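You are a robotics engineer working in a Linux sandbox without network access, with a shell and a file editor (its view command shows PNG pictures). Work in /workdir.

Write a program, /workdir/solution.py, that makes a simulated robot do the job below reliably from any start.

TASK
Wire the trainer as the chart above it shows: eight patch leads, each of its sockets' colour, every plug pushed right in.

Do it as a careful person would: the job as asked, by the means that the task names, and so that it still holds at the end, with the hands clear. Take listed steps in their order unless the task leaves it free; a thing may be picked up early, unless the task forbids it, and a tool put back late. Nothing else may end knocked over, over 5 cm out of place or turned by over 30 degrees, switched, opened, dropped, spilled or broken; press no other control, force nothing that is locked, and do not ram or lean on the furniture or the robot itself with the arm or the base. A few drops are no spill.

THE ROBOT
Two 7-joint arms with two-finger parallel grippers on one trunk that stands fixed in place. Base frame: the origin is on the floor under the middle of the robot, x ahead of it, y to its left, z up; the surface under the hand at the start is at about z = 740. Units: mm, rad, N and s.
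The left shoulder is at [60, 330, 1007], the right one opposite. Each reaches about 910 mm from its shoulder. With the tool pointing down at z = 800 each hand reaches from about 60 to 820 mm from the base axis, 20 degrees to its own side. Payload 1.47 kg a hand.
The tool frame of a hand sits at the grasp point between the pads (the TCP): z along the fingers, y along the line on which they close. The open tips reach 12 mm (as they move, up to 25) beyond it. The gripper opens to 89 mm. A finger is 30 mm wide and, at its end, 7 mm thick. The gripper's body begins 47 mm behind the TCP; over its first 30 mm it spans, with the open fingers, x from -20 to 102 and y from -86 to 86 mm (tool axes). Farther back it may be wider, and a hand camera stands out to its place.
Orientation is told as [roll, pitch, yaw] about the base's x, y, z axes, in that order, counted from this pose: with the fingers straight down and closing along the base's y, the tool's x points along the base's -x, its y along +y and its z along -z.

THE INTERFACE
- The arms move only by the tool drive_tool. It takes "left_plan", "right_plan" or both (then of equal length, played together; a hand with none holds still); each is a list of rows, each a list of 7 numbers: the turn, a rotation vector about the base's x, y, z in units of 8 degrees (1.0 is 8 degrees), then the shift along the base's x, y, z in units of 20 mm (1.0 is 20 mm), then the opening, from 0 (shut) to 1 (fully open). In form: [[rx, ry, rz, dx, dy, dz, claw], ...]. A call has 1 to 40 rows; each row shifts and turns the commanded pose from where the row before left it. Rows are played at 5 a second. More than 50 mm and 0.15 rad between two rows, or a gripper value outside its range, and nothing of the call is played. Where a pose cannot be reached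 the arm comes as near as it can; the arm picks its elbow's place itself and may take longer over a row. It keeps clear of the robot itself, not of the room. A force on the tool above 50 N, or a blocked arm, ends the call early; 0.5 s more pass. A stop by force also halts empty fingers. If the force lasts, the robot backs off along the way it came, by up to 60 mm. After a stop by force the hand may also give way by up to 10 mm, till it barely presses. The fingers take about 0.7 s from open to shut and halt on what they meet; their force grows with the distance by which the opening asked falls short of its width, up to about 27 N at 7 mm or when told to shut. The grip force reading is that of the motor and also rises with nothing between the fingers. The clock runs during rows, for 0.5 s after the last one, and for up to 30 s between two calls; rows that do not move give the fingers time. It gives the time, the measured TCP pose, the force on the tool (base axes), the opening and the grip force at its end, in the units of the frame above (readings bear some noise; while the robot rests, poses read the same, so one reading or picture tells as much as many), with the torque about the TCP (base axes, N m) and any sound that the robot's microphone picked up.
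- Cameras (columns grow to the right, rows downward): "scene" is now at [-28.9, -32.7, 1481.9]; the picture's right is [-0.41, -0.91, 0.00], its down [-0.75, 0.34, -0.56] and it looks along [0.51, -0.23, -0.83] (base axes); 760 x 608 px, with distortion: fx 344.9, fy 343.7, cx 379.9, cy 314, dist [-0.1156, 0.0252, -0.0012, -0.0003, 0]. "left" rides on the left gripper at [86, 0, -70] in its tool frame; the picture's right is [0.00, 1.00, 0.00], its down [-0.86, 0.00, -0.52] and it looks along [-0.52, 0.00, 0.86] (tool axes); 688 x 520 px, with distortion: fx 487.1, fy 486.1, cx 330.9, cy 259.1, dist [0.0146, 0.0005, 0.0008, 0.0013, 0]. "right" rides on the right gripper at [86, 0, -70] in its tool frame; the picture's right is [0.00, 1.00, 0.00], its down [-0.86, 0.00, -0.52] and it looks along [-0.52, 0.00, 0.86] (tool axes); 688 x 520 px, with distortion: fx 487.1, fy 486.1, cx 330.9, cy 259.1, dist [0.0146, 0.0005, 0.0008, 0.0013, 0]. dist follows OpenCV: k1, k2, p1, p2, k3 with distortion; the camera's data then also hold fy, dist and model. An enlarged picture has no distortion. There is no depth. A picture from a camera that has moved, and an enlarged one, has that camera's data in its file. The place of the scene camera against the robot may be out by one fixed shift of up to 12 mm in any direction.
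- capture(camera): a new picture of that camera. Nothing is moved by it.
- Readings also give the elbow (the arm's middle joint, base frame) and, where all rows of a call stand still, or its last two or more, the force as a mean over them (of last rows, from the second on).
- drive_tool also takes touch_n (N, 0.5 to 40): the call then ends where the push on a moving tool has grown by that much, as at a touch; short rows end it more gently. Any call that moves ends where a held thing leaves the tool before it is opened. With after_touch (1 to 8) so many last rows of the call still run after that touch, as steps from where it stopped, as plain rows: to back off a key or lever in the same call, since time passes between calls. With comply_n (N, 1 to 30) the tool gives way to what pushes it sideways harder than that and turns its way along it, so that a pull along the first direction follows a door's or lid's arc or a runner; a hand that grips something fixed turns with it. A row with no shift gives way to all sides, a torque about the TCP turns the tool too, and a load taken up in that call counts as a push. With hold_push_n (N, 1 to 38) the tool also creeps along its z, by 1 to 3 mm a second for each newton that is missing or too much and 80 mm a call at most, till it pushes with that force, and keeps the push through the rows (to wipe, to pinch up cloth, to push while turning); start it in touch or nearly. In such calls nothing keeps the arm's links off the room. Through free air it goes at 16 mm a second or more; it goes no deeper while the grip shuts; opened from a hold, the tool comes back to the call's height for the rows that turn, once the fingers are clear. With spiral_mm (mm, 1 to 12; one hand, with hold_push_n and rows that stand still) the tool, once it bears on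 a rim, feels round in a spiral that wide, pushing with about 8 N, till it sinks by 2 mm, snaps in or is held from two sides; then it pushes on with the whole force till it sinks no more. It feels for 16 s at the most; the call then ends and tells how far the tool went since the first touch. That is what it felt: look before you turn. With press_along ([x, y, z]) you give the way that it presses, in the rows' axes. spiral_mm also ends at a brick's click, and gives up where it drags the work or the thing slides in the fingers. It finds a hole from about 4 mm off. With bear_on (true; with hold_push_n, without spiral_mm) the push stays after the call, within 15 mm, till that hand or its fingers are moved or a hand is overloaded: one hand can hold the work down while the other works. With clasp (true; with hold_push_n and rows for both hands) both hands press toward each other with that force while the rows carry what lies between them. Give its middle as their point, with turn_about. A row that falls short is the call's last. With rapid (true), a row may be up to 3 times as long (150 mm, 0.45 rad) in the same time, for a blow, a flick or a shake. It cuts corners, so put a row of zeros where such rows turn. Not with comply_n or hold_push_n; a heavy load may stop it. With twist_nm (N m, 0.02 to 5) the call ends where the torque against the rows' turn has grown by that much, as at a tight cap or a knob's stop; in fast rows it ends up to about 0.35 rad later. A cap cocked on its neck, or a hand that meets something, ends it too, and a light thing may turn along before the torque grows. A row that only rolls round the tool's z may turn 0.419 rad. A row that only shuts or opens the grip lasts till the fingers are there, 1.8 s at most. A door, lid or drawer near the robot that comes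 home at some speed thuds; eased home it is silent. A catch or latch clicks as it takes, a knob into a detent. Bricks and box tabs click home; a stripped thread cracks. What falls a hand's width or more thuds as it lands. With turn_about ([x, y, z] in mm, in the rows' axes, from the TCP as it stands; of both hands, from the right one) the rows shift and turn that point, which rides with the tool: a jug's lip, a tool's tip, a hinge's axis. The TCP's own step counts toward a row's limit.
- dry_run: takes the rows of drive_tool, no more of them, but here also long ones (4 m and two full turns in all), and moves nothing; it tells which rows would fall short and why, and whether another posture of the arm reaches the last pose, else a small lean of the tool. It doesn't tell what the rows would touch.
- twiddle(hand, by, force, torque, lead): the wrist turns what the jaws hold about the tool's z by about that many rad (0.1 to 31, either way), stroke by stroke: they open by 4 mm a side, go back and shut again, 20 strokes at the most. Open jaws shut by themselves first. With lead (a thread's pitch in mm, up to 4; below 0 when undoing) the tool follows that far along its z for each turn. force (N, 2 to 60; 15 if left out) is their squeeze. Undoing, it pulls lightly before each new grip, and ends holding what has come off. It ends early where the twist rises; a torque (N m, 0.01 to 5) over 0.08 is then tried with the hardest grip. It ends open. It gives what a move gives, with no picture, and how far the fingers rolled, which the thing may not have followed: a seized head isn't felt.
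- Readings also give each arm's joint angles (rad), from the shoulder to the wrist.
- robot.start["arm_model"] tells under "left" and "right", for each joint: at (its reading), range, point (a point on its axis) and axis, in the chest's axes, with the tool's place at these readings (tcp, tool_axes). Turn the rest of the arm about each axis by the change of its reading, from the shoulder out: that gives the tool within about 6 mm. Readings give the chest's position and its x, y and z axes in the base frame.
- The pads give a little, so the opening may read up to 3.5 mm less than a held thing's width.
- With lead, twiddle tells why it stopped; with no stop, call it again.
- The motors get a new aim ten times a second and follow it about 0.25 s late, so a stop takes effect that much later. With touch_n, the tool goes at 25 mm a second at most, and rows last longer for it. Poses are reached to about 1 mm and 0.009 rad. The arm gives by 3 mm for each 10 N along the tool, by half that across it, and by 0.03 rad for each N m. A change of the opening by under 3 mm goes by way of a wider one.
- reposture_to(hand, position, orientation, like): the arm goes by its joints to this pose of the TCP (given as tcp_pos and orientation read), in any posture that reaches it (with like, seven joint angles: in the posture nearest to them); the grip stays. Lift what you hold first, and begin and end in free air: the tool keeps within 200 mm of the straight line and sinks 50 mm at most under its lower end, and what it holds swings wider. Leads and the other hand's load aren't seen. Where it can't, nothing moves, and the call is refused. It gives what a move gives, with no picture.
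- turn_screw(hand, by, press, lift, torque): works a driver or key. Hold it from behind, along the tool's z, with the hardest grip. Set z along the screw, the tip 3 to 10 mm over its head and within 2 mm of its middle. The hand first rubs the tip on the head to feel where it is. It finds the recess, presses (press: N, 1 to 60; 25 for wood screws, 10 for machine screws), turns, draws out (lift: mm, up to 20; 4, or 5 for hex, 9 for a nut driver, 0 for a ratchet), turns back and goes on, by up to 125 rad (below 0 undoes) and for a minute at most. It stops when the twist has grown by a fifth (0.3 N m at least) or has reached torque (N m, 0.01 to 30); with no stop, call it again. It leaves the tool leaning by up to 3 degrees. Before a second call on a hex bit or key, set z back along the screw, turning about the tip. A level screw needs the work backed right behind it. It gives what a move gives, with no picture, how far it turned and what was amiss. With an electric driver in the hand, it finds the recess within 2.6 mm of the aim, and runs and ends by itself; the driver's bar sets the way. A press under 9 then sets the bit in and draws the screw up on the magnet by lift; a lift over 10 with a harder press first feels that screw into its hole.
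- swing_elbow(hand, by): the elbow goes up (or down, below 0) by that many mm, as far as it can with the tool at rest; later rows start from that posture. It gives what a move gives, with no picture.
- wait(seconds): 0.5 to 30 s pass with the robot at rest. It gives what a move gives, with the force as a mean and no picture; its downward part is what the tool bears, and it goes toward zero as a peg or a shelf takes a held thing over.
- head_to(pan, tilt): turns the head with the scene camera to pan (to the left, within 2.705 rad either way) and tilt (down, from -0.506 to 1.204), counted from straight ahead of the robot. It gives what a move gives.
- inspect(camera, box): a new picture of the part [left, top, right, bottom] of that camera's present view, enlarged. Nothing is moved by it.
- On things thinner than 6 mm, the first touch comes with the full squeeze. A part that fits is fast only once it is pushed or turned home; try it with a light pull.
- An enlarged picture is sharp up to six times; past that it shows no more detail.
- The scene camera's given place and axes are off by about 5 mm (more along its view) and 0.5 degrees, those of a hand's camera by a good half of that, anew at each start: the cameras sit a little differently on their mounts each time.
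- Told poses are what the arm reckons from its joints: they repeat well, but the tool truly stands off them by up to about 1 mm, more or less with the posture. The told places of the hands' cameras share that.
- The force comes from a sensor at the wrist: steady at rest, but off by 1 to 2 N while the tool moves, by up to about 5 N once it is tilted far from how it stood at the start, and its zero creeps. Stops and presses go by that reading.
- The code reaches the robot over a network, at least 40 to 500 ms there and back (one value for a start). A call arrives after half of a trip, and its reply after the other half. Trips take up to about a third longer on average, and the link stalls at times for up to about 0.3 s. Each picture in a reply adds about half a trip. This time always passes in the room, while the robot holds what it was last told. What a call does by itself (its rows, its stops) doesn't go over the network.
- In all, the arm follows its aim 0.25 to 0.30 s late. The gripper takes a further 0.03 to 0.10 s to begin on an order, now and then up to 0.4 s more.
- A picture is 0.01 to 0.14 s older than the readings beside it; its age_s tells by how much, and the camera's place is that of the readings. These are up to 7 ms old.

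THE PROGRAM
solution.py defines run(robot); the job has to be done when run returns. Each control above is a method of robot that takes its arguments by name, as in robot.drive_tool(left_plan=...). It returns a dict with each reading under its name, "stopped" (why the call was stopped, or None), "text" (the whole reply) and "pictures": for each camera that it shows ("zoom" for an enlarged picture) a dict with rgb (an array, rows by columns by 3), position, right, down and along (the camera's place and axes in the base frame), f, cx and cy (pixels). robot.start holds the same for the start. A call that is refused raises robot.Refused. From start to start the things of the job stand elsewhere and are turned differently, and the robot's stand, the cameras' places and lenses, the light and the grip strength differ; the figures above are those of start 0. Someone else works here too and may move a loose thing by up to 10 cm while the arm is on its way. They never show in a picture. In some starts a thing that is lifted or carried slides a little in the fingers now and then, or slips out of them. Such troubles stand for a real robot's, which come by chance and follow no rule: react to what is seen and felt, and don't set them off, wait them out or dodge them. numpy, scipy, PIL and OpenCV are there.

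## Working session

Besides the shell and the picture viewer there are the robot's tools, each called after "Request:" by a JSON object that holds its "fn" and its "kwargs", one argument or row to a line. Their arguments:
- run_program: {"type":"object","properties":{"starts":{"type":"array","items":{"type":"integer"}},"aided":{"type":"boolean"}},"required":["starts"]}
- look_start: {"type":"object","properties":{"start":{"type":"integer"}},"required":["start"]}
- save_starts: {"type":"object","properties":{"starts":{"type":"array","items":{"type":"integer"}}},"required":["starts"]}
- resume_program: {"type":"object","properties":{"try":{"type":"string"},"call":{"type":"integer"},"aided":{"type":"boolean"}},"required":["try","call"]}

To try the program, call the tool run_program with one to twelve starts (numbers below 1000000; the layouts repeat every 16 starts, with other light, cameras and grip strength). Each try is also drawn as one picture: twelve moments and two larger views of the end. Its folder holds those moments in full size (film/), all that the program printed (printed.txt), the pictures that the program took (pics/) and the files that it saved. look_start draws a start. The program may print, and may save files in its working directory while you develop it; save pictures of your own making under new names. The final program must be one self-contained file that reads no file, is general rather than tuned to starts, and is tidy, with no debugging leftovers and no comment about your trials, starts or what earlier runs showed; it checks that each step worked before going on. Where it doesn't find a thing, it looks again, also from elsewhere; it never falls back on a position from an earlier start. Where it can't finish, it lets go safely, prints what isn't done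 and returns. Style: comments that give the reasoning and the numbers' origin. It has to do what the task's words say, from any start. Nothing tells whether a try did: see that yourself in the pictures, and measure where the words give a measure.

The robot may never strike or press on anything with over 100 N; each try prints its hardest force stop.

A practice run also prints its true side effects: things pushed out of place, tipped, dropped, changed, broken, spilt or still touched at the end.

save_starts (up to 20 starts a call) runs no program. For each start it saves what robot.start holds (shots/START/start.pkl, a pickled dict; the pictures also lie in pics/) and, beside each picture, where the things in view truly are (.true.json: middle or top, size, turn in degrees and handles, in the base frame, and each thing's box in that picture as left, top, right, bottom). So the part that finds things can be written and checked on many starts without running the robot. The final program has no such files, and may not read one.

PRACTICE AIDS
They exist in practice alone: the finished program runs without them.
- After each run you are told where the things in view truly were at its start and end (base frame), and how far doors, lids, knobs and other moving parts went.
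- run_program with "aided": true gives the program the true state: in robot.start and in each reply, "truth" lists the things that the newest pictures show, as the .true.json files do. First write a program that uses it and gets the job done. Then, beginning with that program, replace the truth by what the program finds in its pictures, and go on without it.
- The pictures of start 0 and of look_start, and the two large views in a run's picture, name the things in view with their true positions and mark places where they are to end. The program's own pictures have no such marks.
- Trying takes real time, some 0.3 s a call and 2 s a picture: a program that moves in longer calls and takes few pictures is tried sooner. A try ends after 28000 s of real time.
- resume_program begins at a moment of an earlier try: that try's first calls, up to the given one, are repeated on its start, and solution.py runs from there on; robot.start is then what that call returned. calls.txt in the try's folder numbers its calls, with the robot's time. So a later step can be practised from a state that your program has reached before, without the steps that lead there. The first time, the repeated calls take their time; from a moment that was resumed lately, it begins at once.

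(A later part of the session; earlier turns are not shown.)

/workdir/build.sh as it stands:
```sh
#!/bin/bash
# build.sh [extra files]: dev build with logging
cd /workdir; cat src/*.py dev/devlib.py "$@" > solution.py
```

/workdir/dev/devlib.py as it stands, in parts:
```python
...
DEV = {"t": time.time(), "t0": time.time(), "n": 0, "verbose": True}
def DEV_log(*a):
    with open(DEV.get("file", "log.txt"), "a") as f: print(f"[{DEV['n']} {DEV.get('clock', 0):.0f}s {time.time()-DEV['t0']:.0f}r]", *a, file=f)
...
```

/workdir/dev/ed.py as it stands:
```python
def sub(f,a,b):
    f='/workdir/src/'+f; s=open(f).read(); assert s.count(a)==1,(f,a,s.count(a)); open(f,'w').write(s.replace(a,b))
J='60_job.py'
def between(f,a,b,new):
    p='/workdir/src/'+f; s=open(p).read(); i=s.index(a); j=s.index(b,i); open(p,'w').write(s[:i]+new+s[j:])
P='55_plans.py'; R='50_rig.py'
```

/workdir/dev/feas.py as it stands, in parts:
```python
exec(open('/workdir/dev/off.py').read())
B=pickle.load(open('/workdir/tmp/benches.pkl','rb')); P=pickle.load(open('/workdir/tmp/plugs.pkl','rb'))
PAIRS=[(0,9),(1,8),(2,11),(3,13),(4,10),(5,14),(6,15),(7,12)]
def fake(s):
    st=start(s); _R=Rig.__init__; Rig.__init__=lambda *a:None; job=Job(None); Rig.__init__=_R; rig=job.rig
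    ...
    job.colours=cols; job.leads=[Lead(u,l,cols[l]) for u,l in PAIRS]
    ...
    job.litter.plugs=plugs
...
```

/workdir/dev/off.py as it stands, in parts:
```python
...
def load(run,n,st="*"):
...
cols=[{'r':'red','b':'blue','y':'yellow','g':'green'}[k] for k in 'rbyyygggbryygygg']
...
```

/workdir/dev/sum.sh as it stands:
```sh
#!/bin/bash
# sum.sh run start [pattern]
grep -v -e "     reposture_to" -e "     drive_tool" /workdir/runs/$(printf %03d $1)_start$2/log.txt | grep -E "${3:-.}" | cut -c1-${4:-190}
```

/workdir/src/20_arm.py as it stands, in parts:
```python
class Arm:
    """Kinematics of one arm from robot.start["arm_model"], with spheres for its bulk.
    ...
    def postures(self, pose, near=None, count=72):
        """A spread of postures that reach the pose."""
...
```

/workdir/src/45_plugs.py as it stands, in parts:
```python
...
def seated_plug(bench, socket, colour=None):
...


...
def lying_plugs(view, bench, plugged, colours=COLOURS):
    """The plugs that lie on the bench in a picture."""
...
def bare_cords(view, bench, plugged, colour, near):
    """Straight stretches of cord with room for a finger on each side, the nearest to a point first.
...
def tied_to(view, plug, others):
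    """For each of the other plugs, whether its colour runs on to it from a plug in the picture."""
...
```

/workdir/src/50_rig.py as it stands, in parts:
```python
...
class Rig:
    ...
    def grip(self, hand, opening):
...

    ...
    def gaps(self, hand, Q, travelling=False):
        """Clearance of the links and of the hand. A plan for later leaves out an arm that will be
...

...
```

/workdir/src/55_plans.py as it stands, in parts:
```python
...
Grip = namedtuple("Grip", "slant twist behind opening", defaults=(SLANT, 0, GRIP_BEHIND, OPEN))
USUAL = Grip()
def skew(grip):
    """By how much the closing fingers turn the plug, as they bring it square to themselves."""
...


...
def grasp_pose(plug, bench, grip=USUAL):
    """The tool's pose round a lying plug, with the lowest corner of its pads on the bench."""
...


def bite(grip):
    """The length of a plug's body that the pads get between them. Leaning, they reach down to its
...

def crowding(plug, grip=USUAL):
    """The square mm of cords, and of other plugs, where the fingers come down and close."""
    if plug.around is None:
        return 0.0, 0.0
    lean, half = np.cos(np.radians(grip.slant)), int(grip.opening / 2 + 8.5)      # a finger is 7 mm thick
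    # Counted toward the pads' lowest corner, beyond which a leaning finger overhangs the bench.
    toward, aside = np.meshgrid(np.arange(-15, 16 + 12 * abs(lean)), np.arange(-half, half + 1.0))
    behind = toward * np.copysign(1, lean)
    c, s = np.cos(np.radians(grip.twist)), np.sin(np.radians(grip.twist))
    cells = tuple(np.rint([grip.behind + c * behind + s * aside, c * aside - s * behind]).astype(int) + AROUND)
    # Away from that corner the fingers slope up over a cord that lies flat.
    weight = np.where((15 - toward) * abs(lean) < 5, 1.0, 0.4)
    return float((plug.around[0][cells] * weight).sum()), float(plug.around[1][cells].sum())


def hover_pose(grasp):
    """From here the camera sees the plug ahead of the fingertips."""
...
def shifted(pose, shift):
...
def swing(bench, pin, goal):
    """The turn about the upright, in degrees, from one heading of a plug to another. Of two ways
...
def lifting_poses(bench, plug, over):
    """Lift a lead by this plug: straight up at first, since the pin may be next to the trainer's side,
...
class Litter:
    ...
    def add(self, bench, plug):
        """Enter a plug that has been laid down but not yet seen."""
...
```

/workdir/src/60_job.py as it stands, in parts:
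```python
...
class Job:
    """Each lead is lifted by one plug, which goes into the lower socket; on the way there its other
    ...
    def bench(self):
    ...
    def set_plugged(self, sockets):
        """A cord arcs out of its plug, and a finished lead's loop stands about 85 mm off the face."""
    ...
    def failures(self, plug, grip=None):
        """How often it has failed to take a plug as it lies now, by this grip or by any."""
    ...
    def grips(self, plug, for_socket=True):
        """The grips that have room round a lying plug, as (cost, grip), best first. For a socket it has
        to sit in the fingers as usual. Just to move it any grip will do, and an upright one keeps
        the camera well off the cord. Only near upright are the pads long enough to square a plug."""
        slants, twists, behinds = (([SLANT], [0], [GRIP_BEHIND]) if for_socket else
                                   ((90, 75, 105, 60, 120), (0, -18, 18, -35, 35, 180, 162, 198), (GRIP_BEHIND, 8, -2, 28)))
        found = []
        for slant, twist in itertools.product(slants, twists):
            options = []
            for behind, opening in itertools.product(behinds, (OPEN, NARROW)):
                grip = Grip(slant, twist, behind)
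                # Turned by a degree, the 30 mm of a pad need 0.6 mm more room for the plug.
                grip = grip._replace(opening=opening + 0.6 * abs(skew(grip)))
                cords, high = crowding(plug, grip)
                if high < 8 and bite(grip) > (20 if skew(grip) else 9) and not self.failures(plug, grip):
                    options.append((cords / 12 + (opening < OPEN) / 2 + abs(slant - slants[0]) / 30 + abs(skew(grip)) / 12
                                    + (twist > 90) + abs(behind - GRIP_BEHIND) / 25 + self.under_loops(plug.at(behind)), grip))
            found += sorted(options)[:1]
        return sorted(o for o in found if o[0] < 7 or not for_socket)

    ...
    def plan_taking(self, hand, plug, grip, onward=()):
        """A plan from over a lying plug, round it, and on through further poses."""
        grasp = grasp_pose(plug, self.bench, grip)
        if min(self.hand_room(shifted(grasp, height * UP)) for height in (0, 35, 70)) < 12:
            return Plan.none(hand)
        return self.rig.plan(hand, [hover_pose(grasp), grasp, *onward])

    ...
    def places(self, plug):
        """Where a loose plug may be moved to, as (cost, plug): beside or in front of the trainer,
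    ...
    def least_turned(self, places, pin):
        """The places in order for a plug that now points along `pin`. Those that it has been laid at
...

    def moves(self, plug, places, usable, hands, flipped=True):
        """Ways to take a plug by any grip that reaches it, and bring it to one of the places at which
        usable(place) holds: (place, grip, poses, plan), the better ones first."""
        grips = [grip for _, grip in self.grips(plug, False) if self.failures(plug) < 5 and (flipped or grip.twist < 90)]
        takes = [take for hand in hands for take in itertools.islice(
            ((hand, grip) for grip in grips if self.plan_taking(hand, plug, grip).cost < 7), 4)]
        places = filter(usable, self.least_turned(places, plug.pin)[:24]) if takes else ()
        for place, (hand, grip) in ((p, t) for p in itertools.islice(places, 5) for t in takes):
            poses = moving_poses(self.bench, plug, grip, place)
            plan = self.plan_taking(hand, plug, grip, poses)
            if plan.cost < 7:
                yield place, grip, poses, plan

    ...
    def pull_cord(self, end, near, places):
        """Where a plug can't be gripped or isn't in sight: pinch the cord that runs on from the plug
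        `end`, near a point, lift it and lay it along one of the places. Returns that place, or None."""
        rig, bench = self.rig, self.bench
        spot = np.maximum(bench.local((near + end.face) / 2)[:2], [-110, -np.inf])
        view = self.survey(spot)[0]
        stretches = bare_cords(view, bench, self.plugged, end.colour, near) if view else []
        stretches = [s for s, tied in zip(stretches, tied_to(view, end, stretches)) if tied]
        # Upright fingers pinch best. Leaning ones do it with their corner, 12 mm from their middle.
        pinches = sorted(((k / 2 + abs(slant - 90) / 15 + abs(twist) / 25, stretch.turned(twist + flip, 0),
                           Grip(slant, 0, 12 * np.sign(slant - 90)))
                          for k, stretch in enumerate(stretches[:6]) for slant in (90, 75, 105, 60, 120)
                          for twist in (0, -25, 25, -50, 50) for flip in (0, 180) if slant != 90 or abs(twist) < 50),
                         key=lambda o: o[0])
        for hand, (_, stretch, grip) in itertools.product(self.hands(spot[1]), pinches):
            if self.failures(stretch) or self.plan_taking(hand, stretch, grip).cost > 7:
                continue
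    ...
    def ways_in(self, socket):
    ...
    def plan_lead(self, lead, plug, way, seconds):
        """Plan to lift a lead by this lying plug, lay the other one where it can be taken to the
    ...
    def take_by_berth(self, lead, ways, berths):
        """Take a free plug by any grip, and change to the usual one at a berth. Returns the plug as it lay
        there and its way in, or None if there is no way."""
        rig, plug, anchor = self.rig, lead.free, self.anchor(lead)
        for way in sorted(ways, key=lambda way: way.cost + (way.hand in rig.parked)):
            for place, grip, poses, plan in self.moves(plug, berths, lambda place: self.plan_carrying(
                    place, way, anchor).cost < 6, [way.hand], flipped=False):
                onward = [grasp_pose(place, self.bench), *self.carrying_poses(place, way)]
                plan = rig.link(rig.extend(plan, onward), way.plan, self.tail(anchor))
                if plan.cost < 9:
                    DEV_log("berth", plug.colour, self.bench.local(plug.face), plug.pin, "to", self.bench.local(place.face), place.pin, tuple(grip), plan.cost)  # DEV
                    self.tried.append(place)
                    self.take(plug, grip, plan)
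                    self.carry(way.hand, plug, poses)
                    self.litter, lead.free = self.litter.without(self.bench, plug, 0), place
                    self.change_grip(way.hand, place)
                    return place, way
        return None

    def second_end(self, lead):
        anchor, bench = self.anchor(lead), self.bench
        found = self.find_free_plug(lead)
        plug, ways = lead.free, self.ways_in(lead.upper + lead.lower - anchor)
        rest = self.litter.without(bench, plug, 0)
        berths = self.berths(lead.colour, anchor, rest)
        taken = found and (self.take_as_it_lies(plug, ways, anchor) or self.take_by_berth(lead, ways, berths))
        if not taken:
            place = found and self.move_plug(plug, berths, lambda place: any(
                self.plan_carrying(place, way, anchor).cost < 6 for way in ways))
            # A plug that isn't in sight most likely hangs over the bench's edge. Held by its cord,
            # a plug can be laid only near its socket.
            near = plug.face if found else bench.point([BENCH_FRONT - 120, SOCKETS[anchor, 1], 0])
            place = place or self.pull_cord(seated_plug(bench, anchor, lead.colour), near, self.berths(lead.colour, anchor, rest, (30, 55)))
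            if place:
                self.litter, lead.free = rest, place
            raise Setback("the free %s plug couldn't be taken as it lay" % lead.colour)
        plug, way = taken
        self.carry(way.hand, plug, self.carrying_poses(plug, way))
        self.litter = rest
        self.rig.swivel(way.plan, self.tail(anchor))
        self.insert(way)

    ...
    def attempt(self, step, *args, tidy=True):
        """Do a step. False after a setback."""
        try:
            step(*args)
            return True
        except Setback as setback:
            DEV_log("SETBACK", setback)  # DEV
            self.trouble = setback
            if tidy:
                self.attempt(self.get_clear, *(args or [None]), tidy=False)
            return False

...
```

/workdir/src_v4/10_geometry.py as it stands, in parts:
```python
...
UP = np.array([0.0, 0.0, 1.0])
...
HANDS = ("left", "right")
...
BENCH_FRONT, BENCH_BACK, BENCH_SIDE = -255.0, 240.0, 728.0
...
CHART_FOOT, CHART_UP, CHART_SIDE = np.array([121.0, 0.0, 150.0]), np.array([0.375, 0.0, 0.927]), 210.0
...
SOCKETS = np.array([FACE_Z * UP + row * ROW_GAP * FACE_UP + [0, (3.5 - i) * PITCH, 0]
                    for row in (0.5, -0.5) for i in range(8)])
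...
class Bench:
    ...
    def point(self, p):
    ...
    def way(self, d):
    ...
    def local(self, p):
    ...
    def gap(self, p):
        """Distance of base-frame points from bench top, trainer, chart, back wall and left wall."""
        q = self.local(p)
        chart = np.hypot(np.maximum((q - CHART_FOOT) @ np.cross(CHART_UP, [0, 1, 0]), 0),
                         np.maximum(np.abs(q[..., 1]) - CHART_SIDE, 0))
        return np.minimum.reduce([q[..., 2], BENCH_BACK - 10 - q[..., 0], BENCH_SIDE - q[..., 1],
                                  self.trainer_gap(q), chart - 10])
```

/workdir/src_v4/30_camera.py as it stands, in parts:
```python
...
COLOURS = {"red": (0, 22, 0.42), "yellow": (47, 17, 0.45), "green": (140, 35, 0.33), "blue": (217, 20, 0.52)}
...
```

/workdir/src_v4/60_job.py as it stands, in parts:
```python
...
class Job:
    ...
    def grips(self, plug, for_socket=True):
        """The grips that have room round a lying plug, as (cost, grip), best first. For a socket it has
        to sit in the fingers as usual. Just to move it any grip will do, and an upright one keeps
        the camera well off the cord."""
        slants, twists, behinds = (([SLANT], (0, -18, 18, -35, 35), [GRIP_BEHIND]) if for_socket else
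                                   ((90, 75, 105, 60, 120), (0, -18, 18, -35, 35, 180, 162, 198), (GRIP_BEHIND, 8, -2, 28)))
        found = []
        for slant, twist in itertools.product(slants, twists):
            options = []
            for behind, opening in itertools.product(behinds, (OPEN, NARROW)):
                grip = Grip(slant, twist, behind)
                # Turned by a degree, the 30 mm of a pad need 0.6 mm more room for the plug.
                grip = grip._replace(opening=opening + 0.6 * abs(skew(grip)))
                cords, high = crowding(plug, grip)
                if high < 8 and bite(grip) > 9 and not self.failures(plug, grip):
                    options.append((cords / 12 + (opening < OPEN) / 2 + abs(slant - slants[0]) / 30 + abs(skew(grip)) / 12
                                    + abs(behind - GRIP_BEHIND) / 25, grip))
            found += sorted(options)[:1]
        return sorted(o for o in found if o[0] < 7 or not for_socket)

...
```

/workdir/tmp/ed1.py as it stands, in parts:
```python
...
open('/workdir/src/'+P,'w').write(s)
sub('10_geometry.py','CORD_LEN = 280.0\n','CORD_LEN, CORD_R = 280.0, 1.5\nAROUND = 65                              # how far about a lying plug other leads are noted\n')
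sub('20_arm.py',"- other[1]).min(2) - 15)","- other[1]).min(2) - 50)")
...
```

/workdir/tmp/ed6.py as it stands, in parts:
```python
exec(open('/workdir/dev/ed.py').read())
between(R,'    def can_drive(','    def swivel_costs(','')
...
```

```bash
cd /workdir && cat > tmp/d1.py <<'E'
exec(open('/workdir/dev/feas.py').read())
DEV['file']='/dev/null'
for s in (0,15):
    job=fake(s); b=job.bench; job.set_plugged(set(range(2,8))|set(range(9,16)))
    job.litter.plugs=[p for p in job.litter.plugs if p.colour=='blue']
    for c in COLOURS:
        if c!='blue': job.litter.maps[c][:]=False
    lead=job.leads[1]; ways=job.ways_in(8); sec=job.ways_in(1)
    for p in job.litter.plugs:
        print(s,b.local(p.face),p.pin, [lifting_poses(b,p,p.face-b.way([i,0,0])) is not None for i in (0,70,140)])
        print('  usual',[job.plan_taking(h,p,USUAL).cost for h in HANDS], [(tuple(g)[:3],round(job.plan_taking('left',p,g).cost,1)) for _,g in job.grips(p,False) if job.plan_taking('left',p,g).cost<20][:8])
        pl=job.least_turned(job.places(p),p.pin)[:24]
        print('  places',[(*np.round(b.local(q.face)[:2]).astype(int).tolist(),round(swing(b,p.pin,q.pin)),int(any(job.plan_lead(lead,q,w,sec) for w in ways))) for q in pl[:12]])
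        print('  moves',len(list(job.moves(p,job.places(p),bool,HANDS))))
E
python tmp/d1.py 2>&1 | sed 's/np.float64//g'
```

```text
0 [145.15 182.11   6.5 ] [-0.57 -0.82  0.  ] [False, False, False]
  usual [(inf), (inf)] []
  places [(-70, 255, 0, 1), (-70, 255, 20, 1), (-70, 285, 0, 1), (-70, 285, 20, 1), (-70, 315, 0, 1), (-100, 255, 0, 1), (-70, 315, 20, 1), (-100, 255, 20, 1), (-100, 285, 0, 1), (-70, 345, 0, 1), (-100, 285, 20, 1), (-130, 195, 0, 1)]
  moves 0
0 [114.4  203.95   6.5 ] [-0.57 -0.82  0.  ] [False, True, True]
  usual [(inf), (inf)] []
  places [(-70, 255, 0, 1), (-70, 255, 20, 1), (-70, 285, 0, 1), (-70, 285, 20, 1), (-70, 315, 0, 1), (-100, 255, 0, 1), (-70, 315, 20, 1), (-100, 255, 20, 1), (-100, 285, 0, 1), (-70, 345, 0, 1), (-100, 285, 20, 1), (-70, 345, 20, 1)]
  moves 0
15 [151.81 248.74   6.5 ] [-0.48 -0.88  0.  ] [False, True, True]
  usual [(inf), (inf)] []
  places [(-70, 255, 0, 1), (-70, 285, 0, 1), (-70, 315, 0, 1), (-70, 255, 20, 1), (-70, 285, 20, 1), (-70, 345, 0, 1), (-70, 315, 20, 1), (-100, 255, 0, 1), (-100, 285, 0, 1), (-70, 375, 0, 0), (-70, 345, 20, 1), (-100, 315, 0, 1)]
  moves 0
15 [118.76 267.39   6.5 ] [-0.48 -0.88  0.  ] [True, True, True]
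  usual [(inf), (inf)] []
  places [(-70, 255, 0, 1), (-70, 285, 0, 1), (-70, 315, 0, 1), (-70, 345, 0, 1), (-70, 255, 20, 1), (-70, 285, 20, 1), (-70, 315, 20, 1), (-70, 375, 0, 0), (-70, 345, 20, 1), (-100, 255, 0, 1), (-100, 285, 0, 1), (-100, 315, 0, 1)]
  moves 0
```

```bash
cd /workdir && cat > tmp/ed7.py <<'E'
exec(open('/workdir/dev/ed.py').read())
sub(J,"if high < 8 and bite(grip) > (20 if skew(grip) else 9) and not","if high < 8 and bite(grip) > 9 and not")
sub(J,"+ (twist > 90) + abs(behind","+ (twist > 90) + 2 * askew(grip) + abs(behind")
sub(J," the camera well off the cord. Only near upright are the pads long enough to square a plug."," the camera well off the cord.")
sub(J,"usable, hands, flipped=True):","usable, hands, to_change=False):")
sub(J,"if self.failures(plug) < 5 and (flipped or grip.twist < 90)]","\n                 if self.failures(plug) < 5 and not (to_change and (grip.twist > 90 or askew(grip)))]")
sub(J,"self.grips(plug, False) \n","self.grips(plug, False)\n")
sub(J,"[way.hand], flipped=False)","[way.hand], to_change=True)")
sub(P,'''def crowding(''','''def askew(grip):
    """Whether the pads get too short a hold on a plug to bring it square to themselves."""
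    return skew(grip) != 0 and bite(grip) < 20


def crowding(''')
E
python tmp/ed7.py && ./build.sh && python dev/undef.py; python tmp/d1.py 2>&1 | sed 's/np.float64//g' | grep -v places
```

```text
unused ['__init__']
0 [145.15 182.11   6.5 ] [-0.57 -0.82  0.  ] [False, False, False]
  usual [(inf), (inf)] []
  moves 0
0 [114.4  203.95   6.5 ] [-0.57 -0.82  0.  ] [False, True, True]
  usual [(inf), (inf)] []
  moves 0
15 [151.81 248.74   6.5 ] [-0.48 -0.88  0.  ] [False, True, True]
  usual [(inf), (inf)] []
  moves 0
15 [118.76 267.39   6.5 ] [-0.48 -0.88  0.  ] [True, True, True]
  usual [(inf), (inf)] []
  moves 0
```

```bash
cd /workdir && cat > tmp/d2.py <<'E'
exec(open('/workdir/dev/feas.py').read())
DEV['file']='/dev/null'
C,Rr=map(np.array,zip(*Arm.HAND_BALLS))
for s in range(16):
    ps=[p for p in fake(s).litter.plugs]; b=fake(s).bench
    print(s,[(p.colour[0],*np.round(b.local(p.face)[:2]).astype(int).tolist(),round(np.degrees(np.arctan2(*p.pin[1::-1])))) for p in ps if b.local(p.face)[0]>40])
for s in (0,15):
    job=fake(s); b=job.bench
    for p in [p for p in job.litter.plugs if p.colour=='blue' and b.local(p.face)[0]<125]:
        for sl in (90,75,60,45):
            o=[]
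            for tw in (0,-18,18,-35,35,50,-50):
                g=Grip(sl,tw); gp=grasp_pose(p,b,g); r=[]
                for pose in (gp,hover_pose(gp)):
                    gap=b.gap(pose[0]+C@pose[1].T)-Rr; Q=job.rig.arms['left'].postures(pose)
                    r.append(f"{gap[:-2].min():.0f}#{gap[:-2].argmin()}/{job.rig.gaps('left',Q)[0].max() if len(Q) else -99:.0f}")
                o.append(f"t{tw}:"+",".join(r))
            print(s,sl," ".join(o))
E
python tmp/d2.py 2>&1 | sed 's/np.float64//g'
```

```text
0 [('b', 145, 182, -125), ('b', 114, 204, -125), ('g', 54, -286, 73)]
1 [('b', 101, 241, -128), ('b', 71, 264, -128), ('g', 93, -252, 58), ('g', 125, -272, 58)]
2 [('b', 76, 275, -77), ('b', 113, 283, -77), ('g', 87, -238, 127), ('g', 117, -215, 127)]
3 [('b', 44, 275, -98), ('b', 81, 268, -98), ('g', 58, -225, 122), ('g', 90, -205, 123)]
4 [('b', 61, 269, -105), ('g', 70, -281, 96)]
5 [('b', 164, 225, -94), ('b', 127, 229, -94), ('g', 107, -256, 125), ('g', 75, -277, 125)]
6 [('b', 72, 254, -94)]
7 [('b', 149, 228, -102), ('b', 112, 236, -102), ('g', 168, -243, 116), ('g', 134, -259, 116)]
8 [('b', 70, 298, -57), ('g', 97, -252, 97), ('g', 59, -257, 97)]
9 [('b', 73, 240, -88), ('g', 66, -285, 125), ('g', 97, -264, 125)]
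10 [('b', 65, 271, -124), ('g', 103, -241, 130), ('g', 74, -265, 130)]
11 [('b', 135, 280, -76), ('b', 98, 271, -76), ('g', 68, -251, 60)]
12 [('b', 154, 201, -58), ('b', 187, 221, -58), ('g', 43, -219, 58)]
13 [('b', 81, 273, -85), ('b', 44, 270, -84), ('g', 140, -261, 109), ('g', 175, -248, 109)]
14 [('b', 112, 278, -87), ('b', 74, 277, -87)]
15 [('y', 71, 215, -92), ('b', 152, 249, -119), ('b', 119, 267, -119), ('g', 111, -255, 57), ('g', 80, -234, 57)]
0 90 t0:-48#1/-37,-42#1/-2 t-18:-48#1/-37,-38#1/-2 t18:-45#1/-37,-44#1/-2 t-35:-48#1/-37,-32#1/-2 t35:-42#0/-37,-38#1/-2 t50:-42#0/-37,-32#1/-2 t-50:-48#1/-37,-29#5/-2
0 75 t0:-25#1/-3,-8#1/-6 t-18:-37#1/-16,-30#3/-26 t18:-14#1/4,6#1/20 t-35:-48#1/-34,-41#1/-99 t35:-6#1/9,15#1/42 t50:-10#2/12,20#1/51 t-50:-48#1/-99,-48#1/-99
0 60 t0:-7#5/-31,-27#3/-54 t-18:-22#5/-99,-47#7/-99 t18:7#5/7,-2#3/-5 t-35:-38#1/-99,-70#7/-99 t35:18#6/47,30#3/47 t50:9#6/60,60#6/92 t-50:-48#1/-99,-80#7/-99
0 45 t0:-22#3/-63,-54#3/-99 t-18:-35#3/-99,-80#3/-99 t18:-4#7/-9,-16#3/-26 t-35:-47#0/-99,-100#0/-99 t35:-4#7/47,30#3/47 t50:-4#7/96,69#7/110 t-50:-54#0/-99,-110#0/-99
15 90 t0:15#3/-99,15#3/-99 t-18:3#3/-99,3#3/-99 t18:22#1/-99,22#1/-99 t-35:-6#3/-99,-4#3/-99 t35:22#0/-99,27#3/-99 t50:18#2/-99,29#2/-99 t-50:-10#3/-99,-4#7/-99
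15 75 t0:15#3/-99,5#3/-99 t-18:1#7/-99,-14#7/-99 t18:21#3/-99,17#3/-99 t-35:-17#7/-99,-36#7/-99 t35:32#3/-99,34#3/-99 t50:44#3/69,52#3/78 t-50:-26#7/-99,-46#7/-99
15 60 t0:-3#3/-99,-22#3/-99 t-18:-12#3/-99,-41#3/-99 t18:14#3/-99,6#3/-99 t-35:-30#7/-99,-66#7/-99 t35:27#7/-99,40#3/-99 t50:27#7/92,72#3/107 t-50:-41#7/-99,-80#7/-99
15 45 t0:-18#3/-99,-45#3/-99 t-18:-34#3/-99,-76#3/-99 t18:-4#7/-99,-3#3/-99 t-35:-45#0/-99,-95#0/-99 t35:-4#7/-99,45#3/-99 t50:-4#7/108,69#7/128 t-50:-54#0/-99,-110#0/-99
```

```bash
cd /workdir && for s in 16 17 18 19 21 23 25 26 28 29 30 31; do echo "-- $s"; dev/sum.sh 16 $s "\] (take|move plug|pull cord)" 200 | sed -E 's/^\[([0-9]+) [^]]*\]/\1/; s/  */ /g; s/\[ /[/g; s/Grip\(|slant=|twist=|behind=|opening=//g; s/([0-9]\.[0-9])[0-9]+/\1/g' | awk '{x=$0; sub(/^[^[]*\[/,"",x); if (x+0>50) print}' | cut -c1-130; done
```

```text
-- 16
640 take left blue [120.6 213.5 6.5 ] [-0.5 -0.8 0. ] 60.0, 35, 19.0, 47.0) (7.3, 0.0) 3.6
-- 17
145 take right green [94.5 -251.6 6.5 ] [0.5 0.8 0. ] 60.0, 0, 19.0, 26.0) (0.0, 0.0) 4.0
551 take left blue [71.4 263.6 6.5 ] [-0.6 -0.7 0. ] 60.0, 18, 19.0, 36.8) (0.0, 0.0) 3.0
-- 18
205 take right green [87.5 -239.6 6.5 ] [-0.6 0.8 0. ] 60.0, -18, 19.0, 36.8) (0.0, 0.0) 1.8
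781 take left blue [77.9 275.6 6.5 ] [0.2 -0.9 0. ] 60.0, 0, 19.0, 26.0) (0.0, 0.0) 1.0
-- 19
139 take right green [52.1 -223.3 6.5 ] [-0.5 0.8 0. ] 60.0, -18, 19.0, 36.8) (0.0, 0.0) 7.0
154 take right green [54.2 -217.8 6.5 ] [-0.3 0.9 0. ] 60.0, -35, 19.0, 39.5) (5.7, 3.0) 5.5
168 take right green [67.6 -207.8 6.5 ] [0.2 0.9 0. ] 60.0, 0, 19.0, 18.5) (0.7, 1.0) 5.5
-- 21
127 take right green [78.1 -276.5 6.5 ] [-0.5 0.8 0. ] 60.0, -18, 19.0, 36.8) (0.0, 0.0) 5.4
670 take left blue [129. 230.0 6.5 ] [-0.0 -1. 0. ] 60.0, 0, 19.0, 26.0) (0.0, 0.0) 1.0
-- 23
136 take right green [129.0 -265.2 6.5 ] [-0.4 0.9 0. ] 60.0, -18, 19.0, 36.8) (0.0, 0.0) 2.7
557 take left blue [108.7 239.9 6.5 ] [-0.1 -0.9 0. ] 60.0, 0, 19.0, 26.0) (0.0, 0.0) 0.9
-- 25
127 take right green [67.1 -284.3 6.5 ] [-0.5 0.8 0. ] 60.0, -18, 19.0, 36.8) (0.0, 0.0) 2.9
-- 26
236 take right green [72.5 -266.1 6.5 ] [-0.6 0.7 0. ] 60.0, -18, 19.0, 36.8) (0.0, 0.0) 5.6
-- 28
704 pull cord blue [131. 242. 1.5] to [-70. 255. 6.5] [0.5 -0.8 0. ] (60, 0, np.int64(-12), 26.0) 0.0
704 take left blue [131. 242. 1.5] [0.6 -0.7 0. ] 60, 0, np.int64(-12), 26.0) (0.0, 0.0) 0.0
-- 29
137 take right green [143.1 -261.2 6.5 ] [-0.3 0.9 0. ] 60.0, -18, 19.0, 36.8) (0.0, 0.0) 1.8
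-- 30
593 take left blue [111.3 277.2 6.5 ] [0.0 -1. 0. ] 60.0, 18, 19.0, 36.8) (4.9, 5.0) 1.5
-- 31
130 take right green [82.2 -234.1 6.5 ] [0.5 0.8 0. ] 60.0, 0, 19.0, 26.0) (0.0, 0.0) 5.5
404 pull cord blue [142. 310. 1.5] to [-70. 255. 6.5] [-0.4 -0.8 0. ] (75, 0, np.int64(-12), 26.0) 0.3
404 take left blue [142. 310. 1.5] [0.9 0.3 0. ] 75, 0, np.int64(-12), 26.0) (0.0, 0.0) 0.3
```

```bash
cd /workdir && cat > tmp/ed8.py <<'E'
exec(open('/workdir/dev/ed.py').read())
sub('10_geometry.py','''        chart = np.hypot(np.maximum((q - CHART_FOOT) @ np.cross(CHART_UP, [0, 1, 0]), 0),
                         np.maximum(np.abs(q[..., 1]) - CHART_SIDE, 0))
''','''        before, under = (q - CHART_FOOT) @ np.cross(CHART_UP, [0, 1, 0]), CHART_FOOT[2] - q[..., 2]
        chart = np.linalg.norm(np.maximum([before, under, np.abs(q[..., 1]) - CHART_SIDE], 0), axis=0)
''')
sub(J,"[hover_pose(grasp), grasp, *onward]","[hover_pose(grasp), shifted(grasp, 75 * UP), grasp, *onward]")
E
python tmp/ed8.py && ./build.sh && python dev/undef.py; python tmp/d1.py 2>&1 | sed 's/np.float64//g' | grep -v places; python dev/pv.py 2 600 16:28:704 16:31:404; ls runs/016_start28/c070*.pkl runs/016_start31/c040*.pkl
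```

```text
unused ['__init__']
0 [145.15 182.11   6.5 ] [-0.57 -0.82  0.  ] [False, False, False]
  usual [(inf), (inf)] []
  moves 0
0 [114.4  203.95   6.5 ] [-0.57 -0.82  0.  ] [False, True, True]
  usual [(inf), (inf)] [((60, 35, 19.0), (0.0))]
  moves 5
15 [151.81 248.74   6.5 ] [-0.48 -0.88  0.  ] [False, True, True]
  usual [(inf), (inf)] []
  moves 0
15 [118.76 267.39   6.5 ] [-0.48 -0.88  0.  ] [True, True, True]
  usual [(inf), (inf)] []
  moves 0
runs/016_start28/c0700.pkl
runs/016_start28/c0702.pkl
runs/016_start28/c0704.pkl
runs/016_start31/c0400.pkl
runs/016_start31/c0402.pkl
runs/016_start31/c0404.pkl
```

```bash
cd /workdir && cat > tmp/d3.py <<'E'
exec(open('/workdir/dev/off.py').read())
import re
for st,n,sock,pl in ((18,366,12,{12,13,14,15,5,6}),(21,516,11,{10,11,12,13,14,15,2,4,5,6,7}),(21,514,11,{10,11,12,13,14,15,2,4,5,6,7})):
    v,pose,b,s=load(16,n,st); near=b.point([BENCH_FRONT-120,SOCKETS[sock,1],0]); end=seated_plug(b,sock,cols[sock])
    S=bare_cords(v,b,pl,cols[sock],near)
    print(st,n,[(b.local(p.face)[:2].round().tolist(),p.pin[:2].round(1).tolist()) for p in S],tied_to(v,end,S),[b.local(p.face)[:2].round().tolist() for p in lying_plugs(v,b,pl,[cols[sock]])])
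for f in sorted(glob.glob('/workdir/runs/016_start*/log.txt')):
    L=open(f).read().splitlines(); st=int(f.split('start')[1].split('/')[0])
    for i,l in enumerate(L):
        m=re.search(r'take (\w+) (\w+) .*slant=(90|75|105), twist=(-?\d+), behind=(\S+),',l)
        if m:
            t=[k for k in L[i:i+25] if '] touch' in k]
            if not t: continue
            n=int(t[0][1:].split()[0])+1
            try: v,pose,b,s=load(16,n,st)
            except Exception: continue
            ps=lying_plugs(v,b,set(),[m[2]]); tip=pose[0]+25*pose[1][:,2]
            print(st,n,m.groups()[2:],[(round((p.face-tip)@p.pin,1),round((p.face-tip)@np.cross(UP,p.pin),1),round(p.outline,2)) for p in ps if np.linalg.norm(p.face-tip)<50])
E
python tmp/d3.py 2>&1 | sed 's/np.float64//g'
```

```text
18 366 [([-246.0, -13.0], [1.0, -0.0]), ([-225.0, -13.0], [-1.0, 0.0]), ([-204.0, -13.0], [-1.0, -0.1]), ([-184.0, -8.0], [1.0, 0.3]), ([-164.0, -1.0], [0.9, 0.4])] [0, 0, 0, 0, 0] []
21 516 [([-247.0, -61.0], [0.9, 0.5]), ([-230.0, -50.0], [-0.9, -0.5]), ([-212.0, -38.0], [-0.9, -0.5]), ([-194.0, -27.0], [0.9, 0.5]), ([-176.0, -18.0], [0.9, 0.4]), ([-158.0, -9.0], [0.9, 0.5])] [1, 1, 1, 1, 1, 1] []
21 514 [([-237.0, -65.0], [1.0, 0.1]), ([-217.0, -62.0], [1.0, 0.1]), ([-197.0, -57.0], [1.0, 0.3]), ([-177.0, -51.0], [1.0, 0.3])] [1, 1, 1, 1] []
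16 253 ('90', '0', '8') [((5.9), (0.6), (0.57))]
16 271 ('90', '0', '-2') [((5.3), (1.1), (0.57))]
16 291 ('90', '0', '28') [((33.1), (0.2), (0.48))]
17 308 ('90', '0', '8') [((8.2), (0.4), (0.79))]
17 446 ('90', '0', '8') [((20.8), (-29.8), (0.71)), ((7.9), (1.0), (0.65))]
18 137 ('90', '0', '19.0') [((22.5), (0.6), (0.6))]
18 152 ('90', '0', '-2') [((-3.6), (0.6), (0.65))]
18 168 ('90', '0', '8') [((11.3), (0.7), (0.7))]
21 253 ('90', '180', '19.0') [((19.1), (-0.1), (0.81))]
25 714 ('90', '180', '-2') [((-0.5), (-0.5), (0.88))]
26 518 ('90', '0', '19.0') [((22.5), (0.0), (0.71)), ((20.3), (38.2), (0.6))]
28 119 ('90', '180', '19.0') [((14.1), (-0.6), (0.66))]
28 214 ('90', '0', '19.0') [((18.3), (0.7), (0.72))]
28 303 ('90', '0', 'np.int64(0)') []
28 468 ('75', '0', 'np.int64(-12)') []
28 494 ('90', '0', 'np.int64(0)') [((31.7), (3.5), (0.7))]
29 177 ('75', '0', '8') [((7.0), (-0.6), (0.78))]
29 226 ('90', '35', '28') [((27.1), (-0.4), (0.78))]
31 410 ('75', '0', 'np.int64(-12)') []
31 463 ('90', '0', 'np.int64(0)') []
31 478 ('90', '180', '19.0') [((18.5), (-1.2), (0.6))]
```

```bash
cd /workdir && cat dev/e10.py; cat > tmp/ed9.py <<'E'
exec(open('/workdir/dev/ed.py').read())
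sub(J,'''        stretches = [s for s, tied in zip(stretches, tied_to(view, end, stretches)) if tied]
''','''        stretches = ([s for s, tied in zip(stretches, tied_to(view, end, stretches)) if tied]
                     or [s for s in stretches if max(bench.local([s.face, near])[:, 0]) < BENCH_FRONT + 35])
''')
sub(J,'''            if place:
                self.litter, lead.free = rest, place
''','''            if place:
                self.litter, lead.free = rest, place
            else:
                lead.setbacks += 2      # nothing has changed, so there is little hope in looking again
''')
sub(J,'''        except Setback as setback:
            DEV_log("SETBACK", setback)  # DEV
''','''        except Exception as setback:
            DEV_log("SETBACK", setback if isinstance(setback, Setback) else "BUG " + __import__("traceback").format_exc())  # DEV
''')
E
python tmp/ed9.py; cat > dev/e11.py <<'E'
DEV["truth"]=False
_tai=Job.take_as_it_lies; _seen=set()
def _forced(self,plug,ways,anchor):
    if anchor not in _seen:
        _seen.add(anchor); return None
    return _tai(self,plug,ways,anchor)
Job.take_as_it_lies=_forced
_nl=Job.next_lead
def _short(self):
    return None if {5,6,7}<=self.plugged or DEV["n"]>420 else _nl(self)
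Job.next_lead=_short
E
./build.sh dev/e11.py && python dev/undef.py
```

```text
DEV["truth"]=True
unused ['__init__']
```

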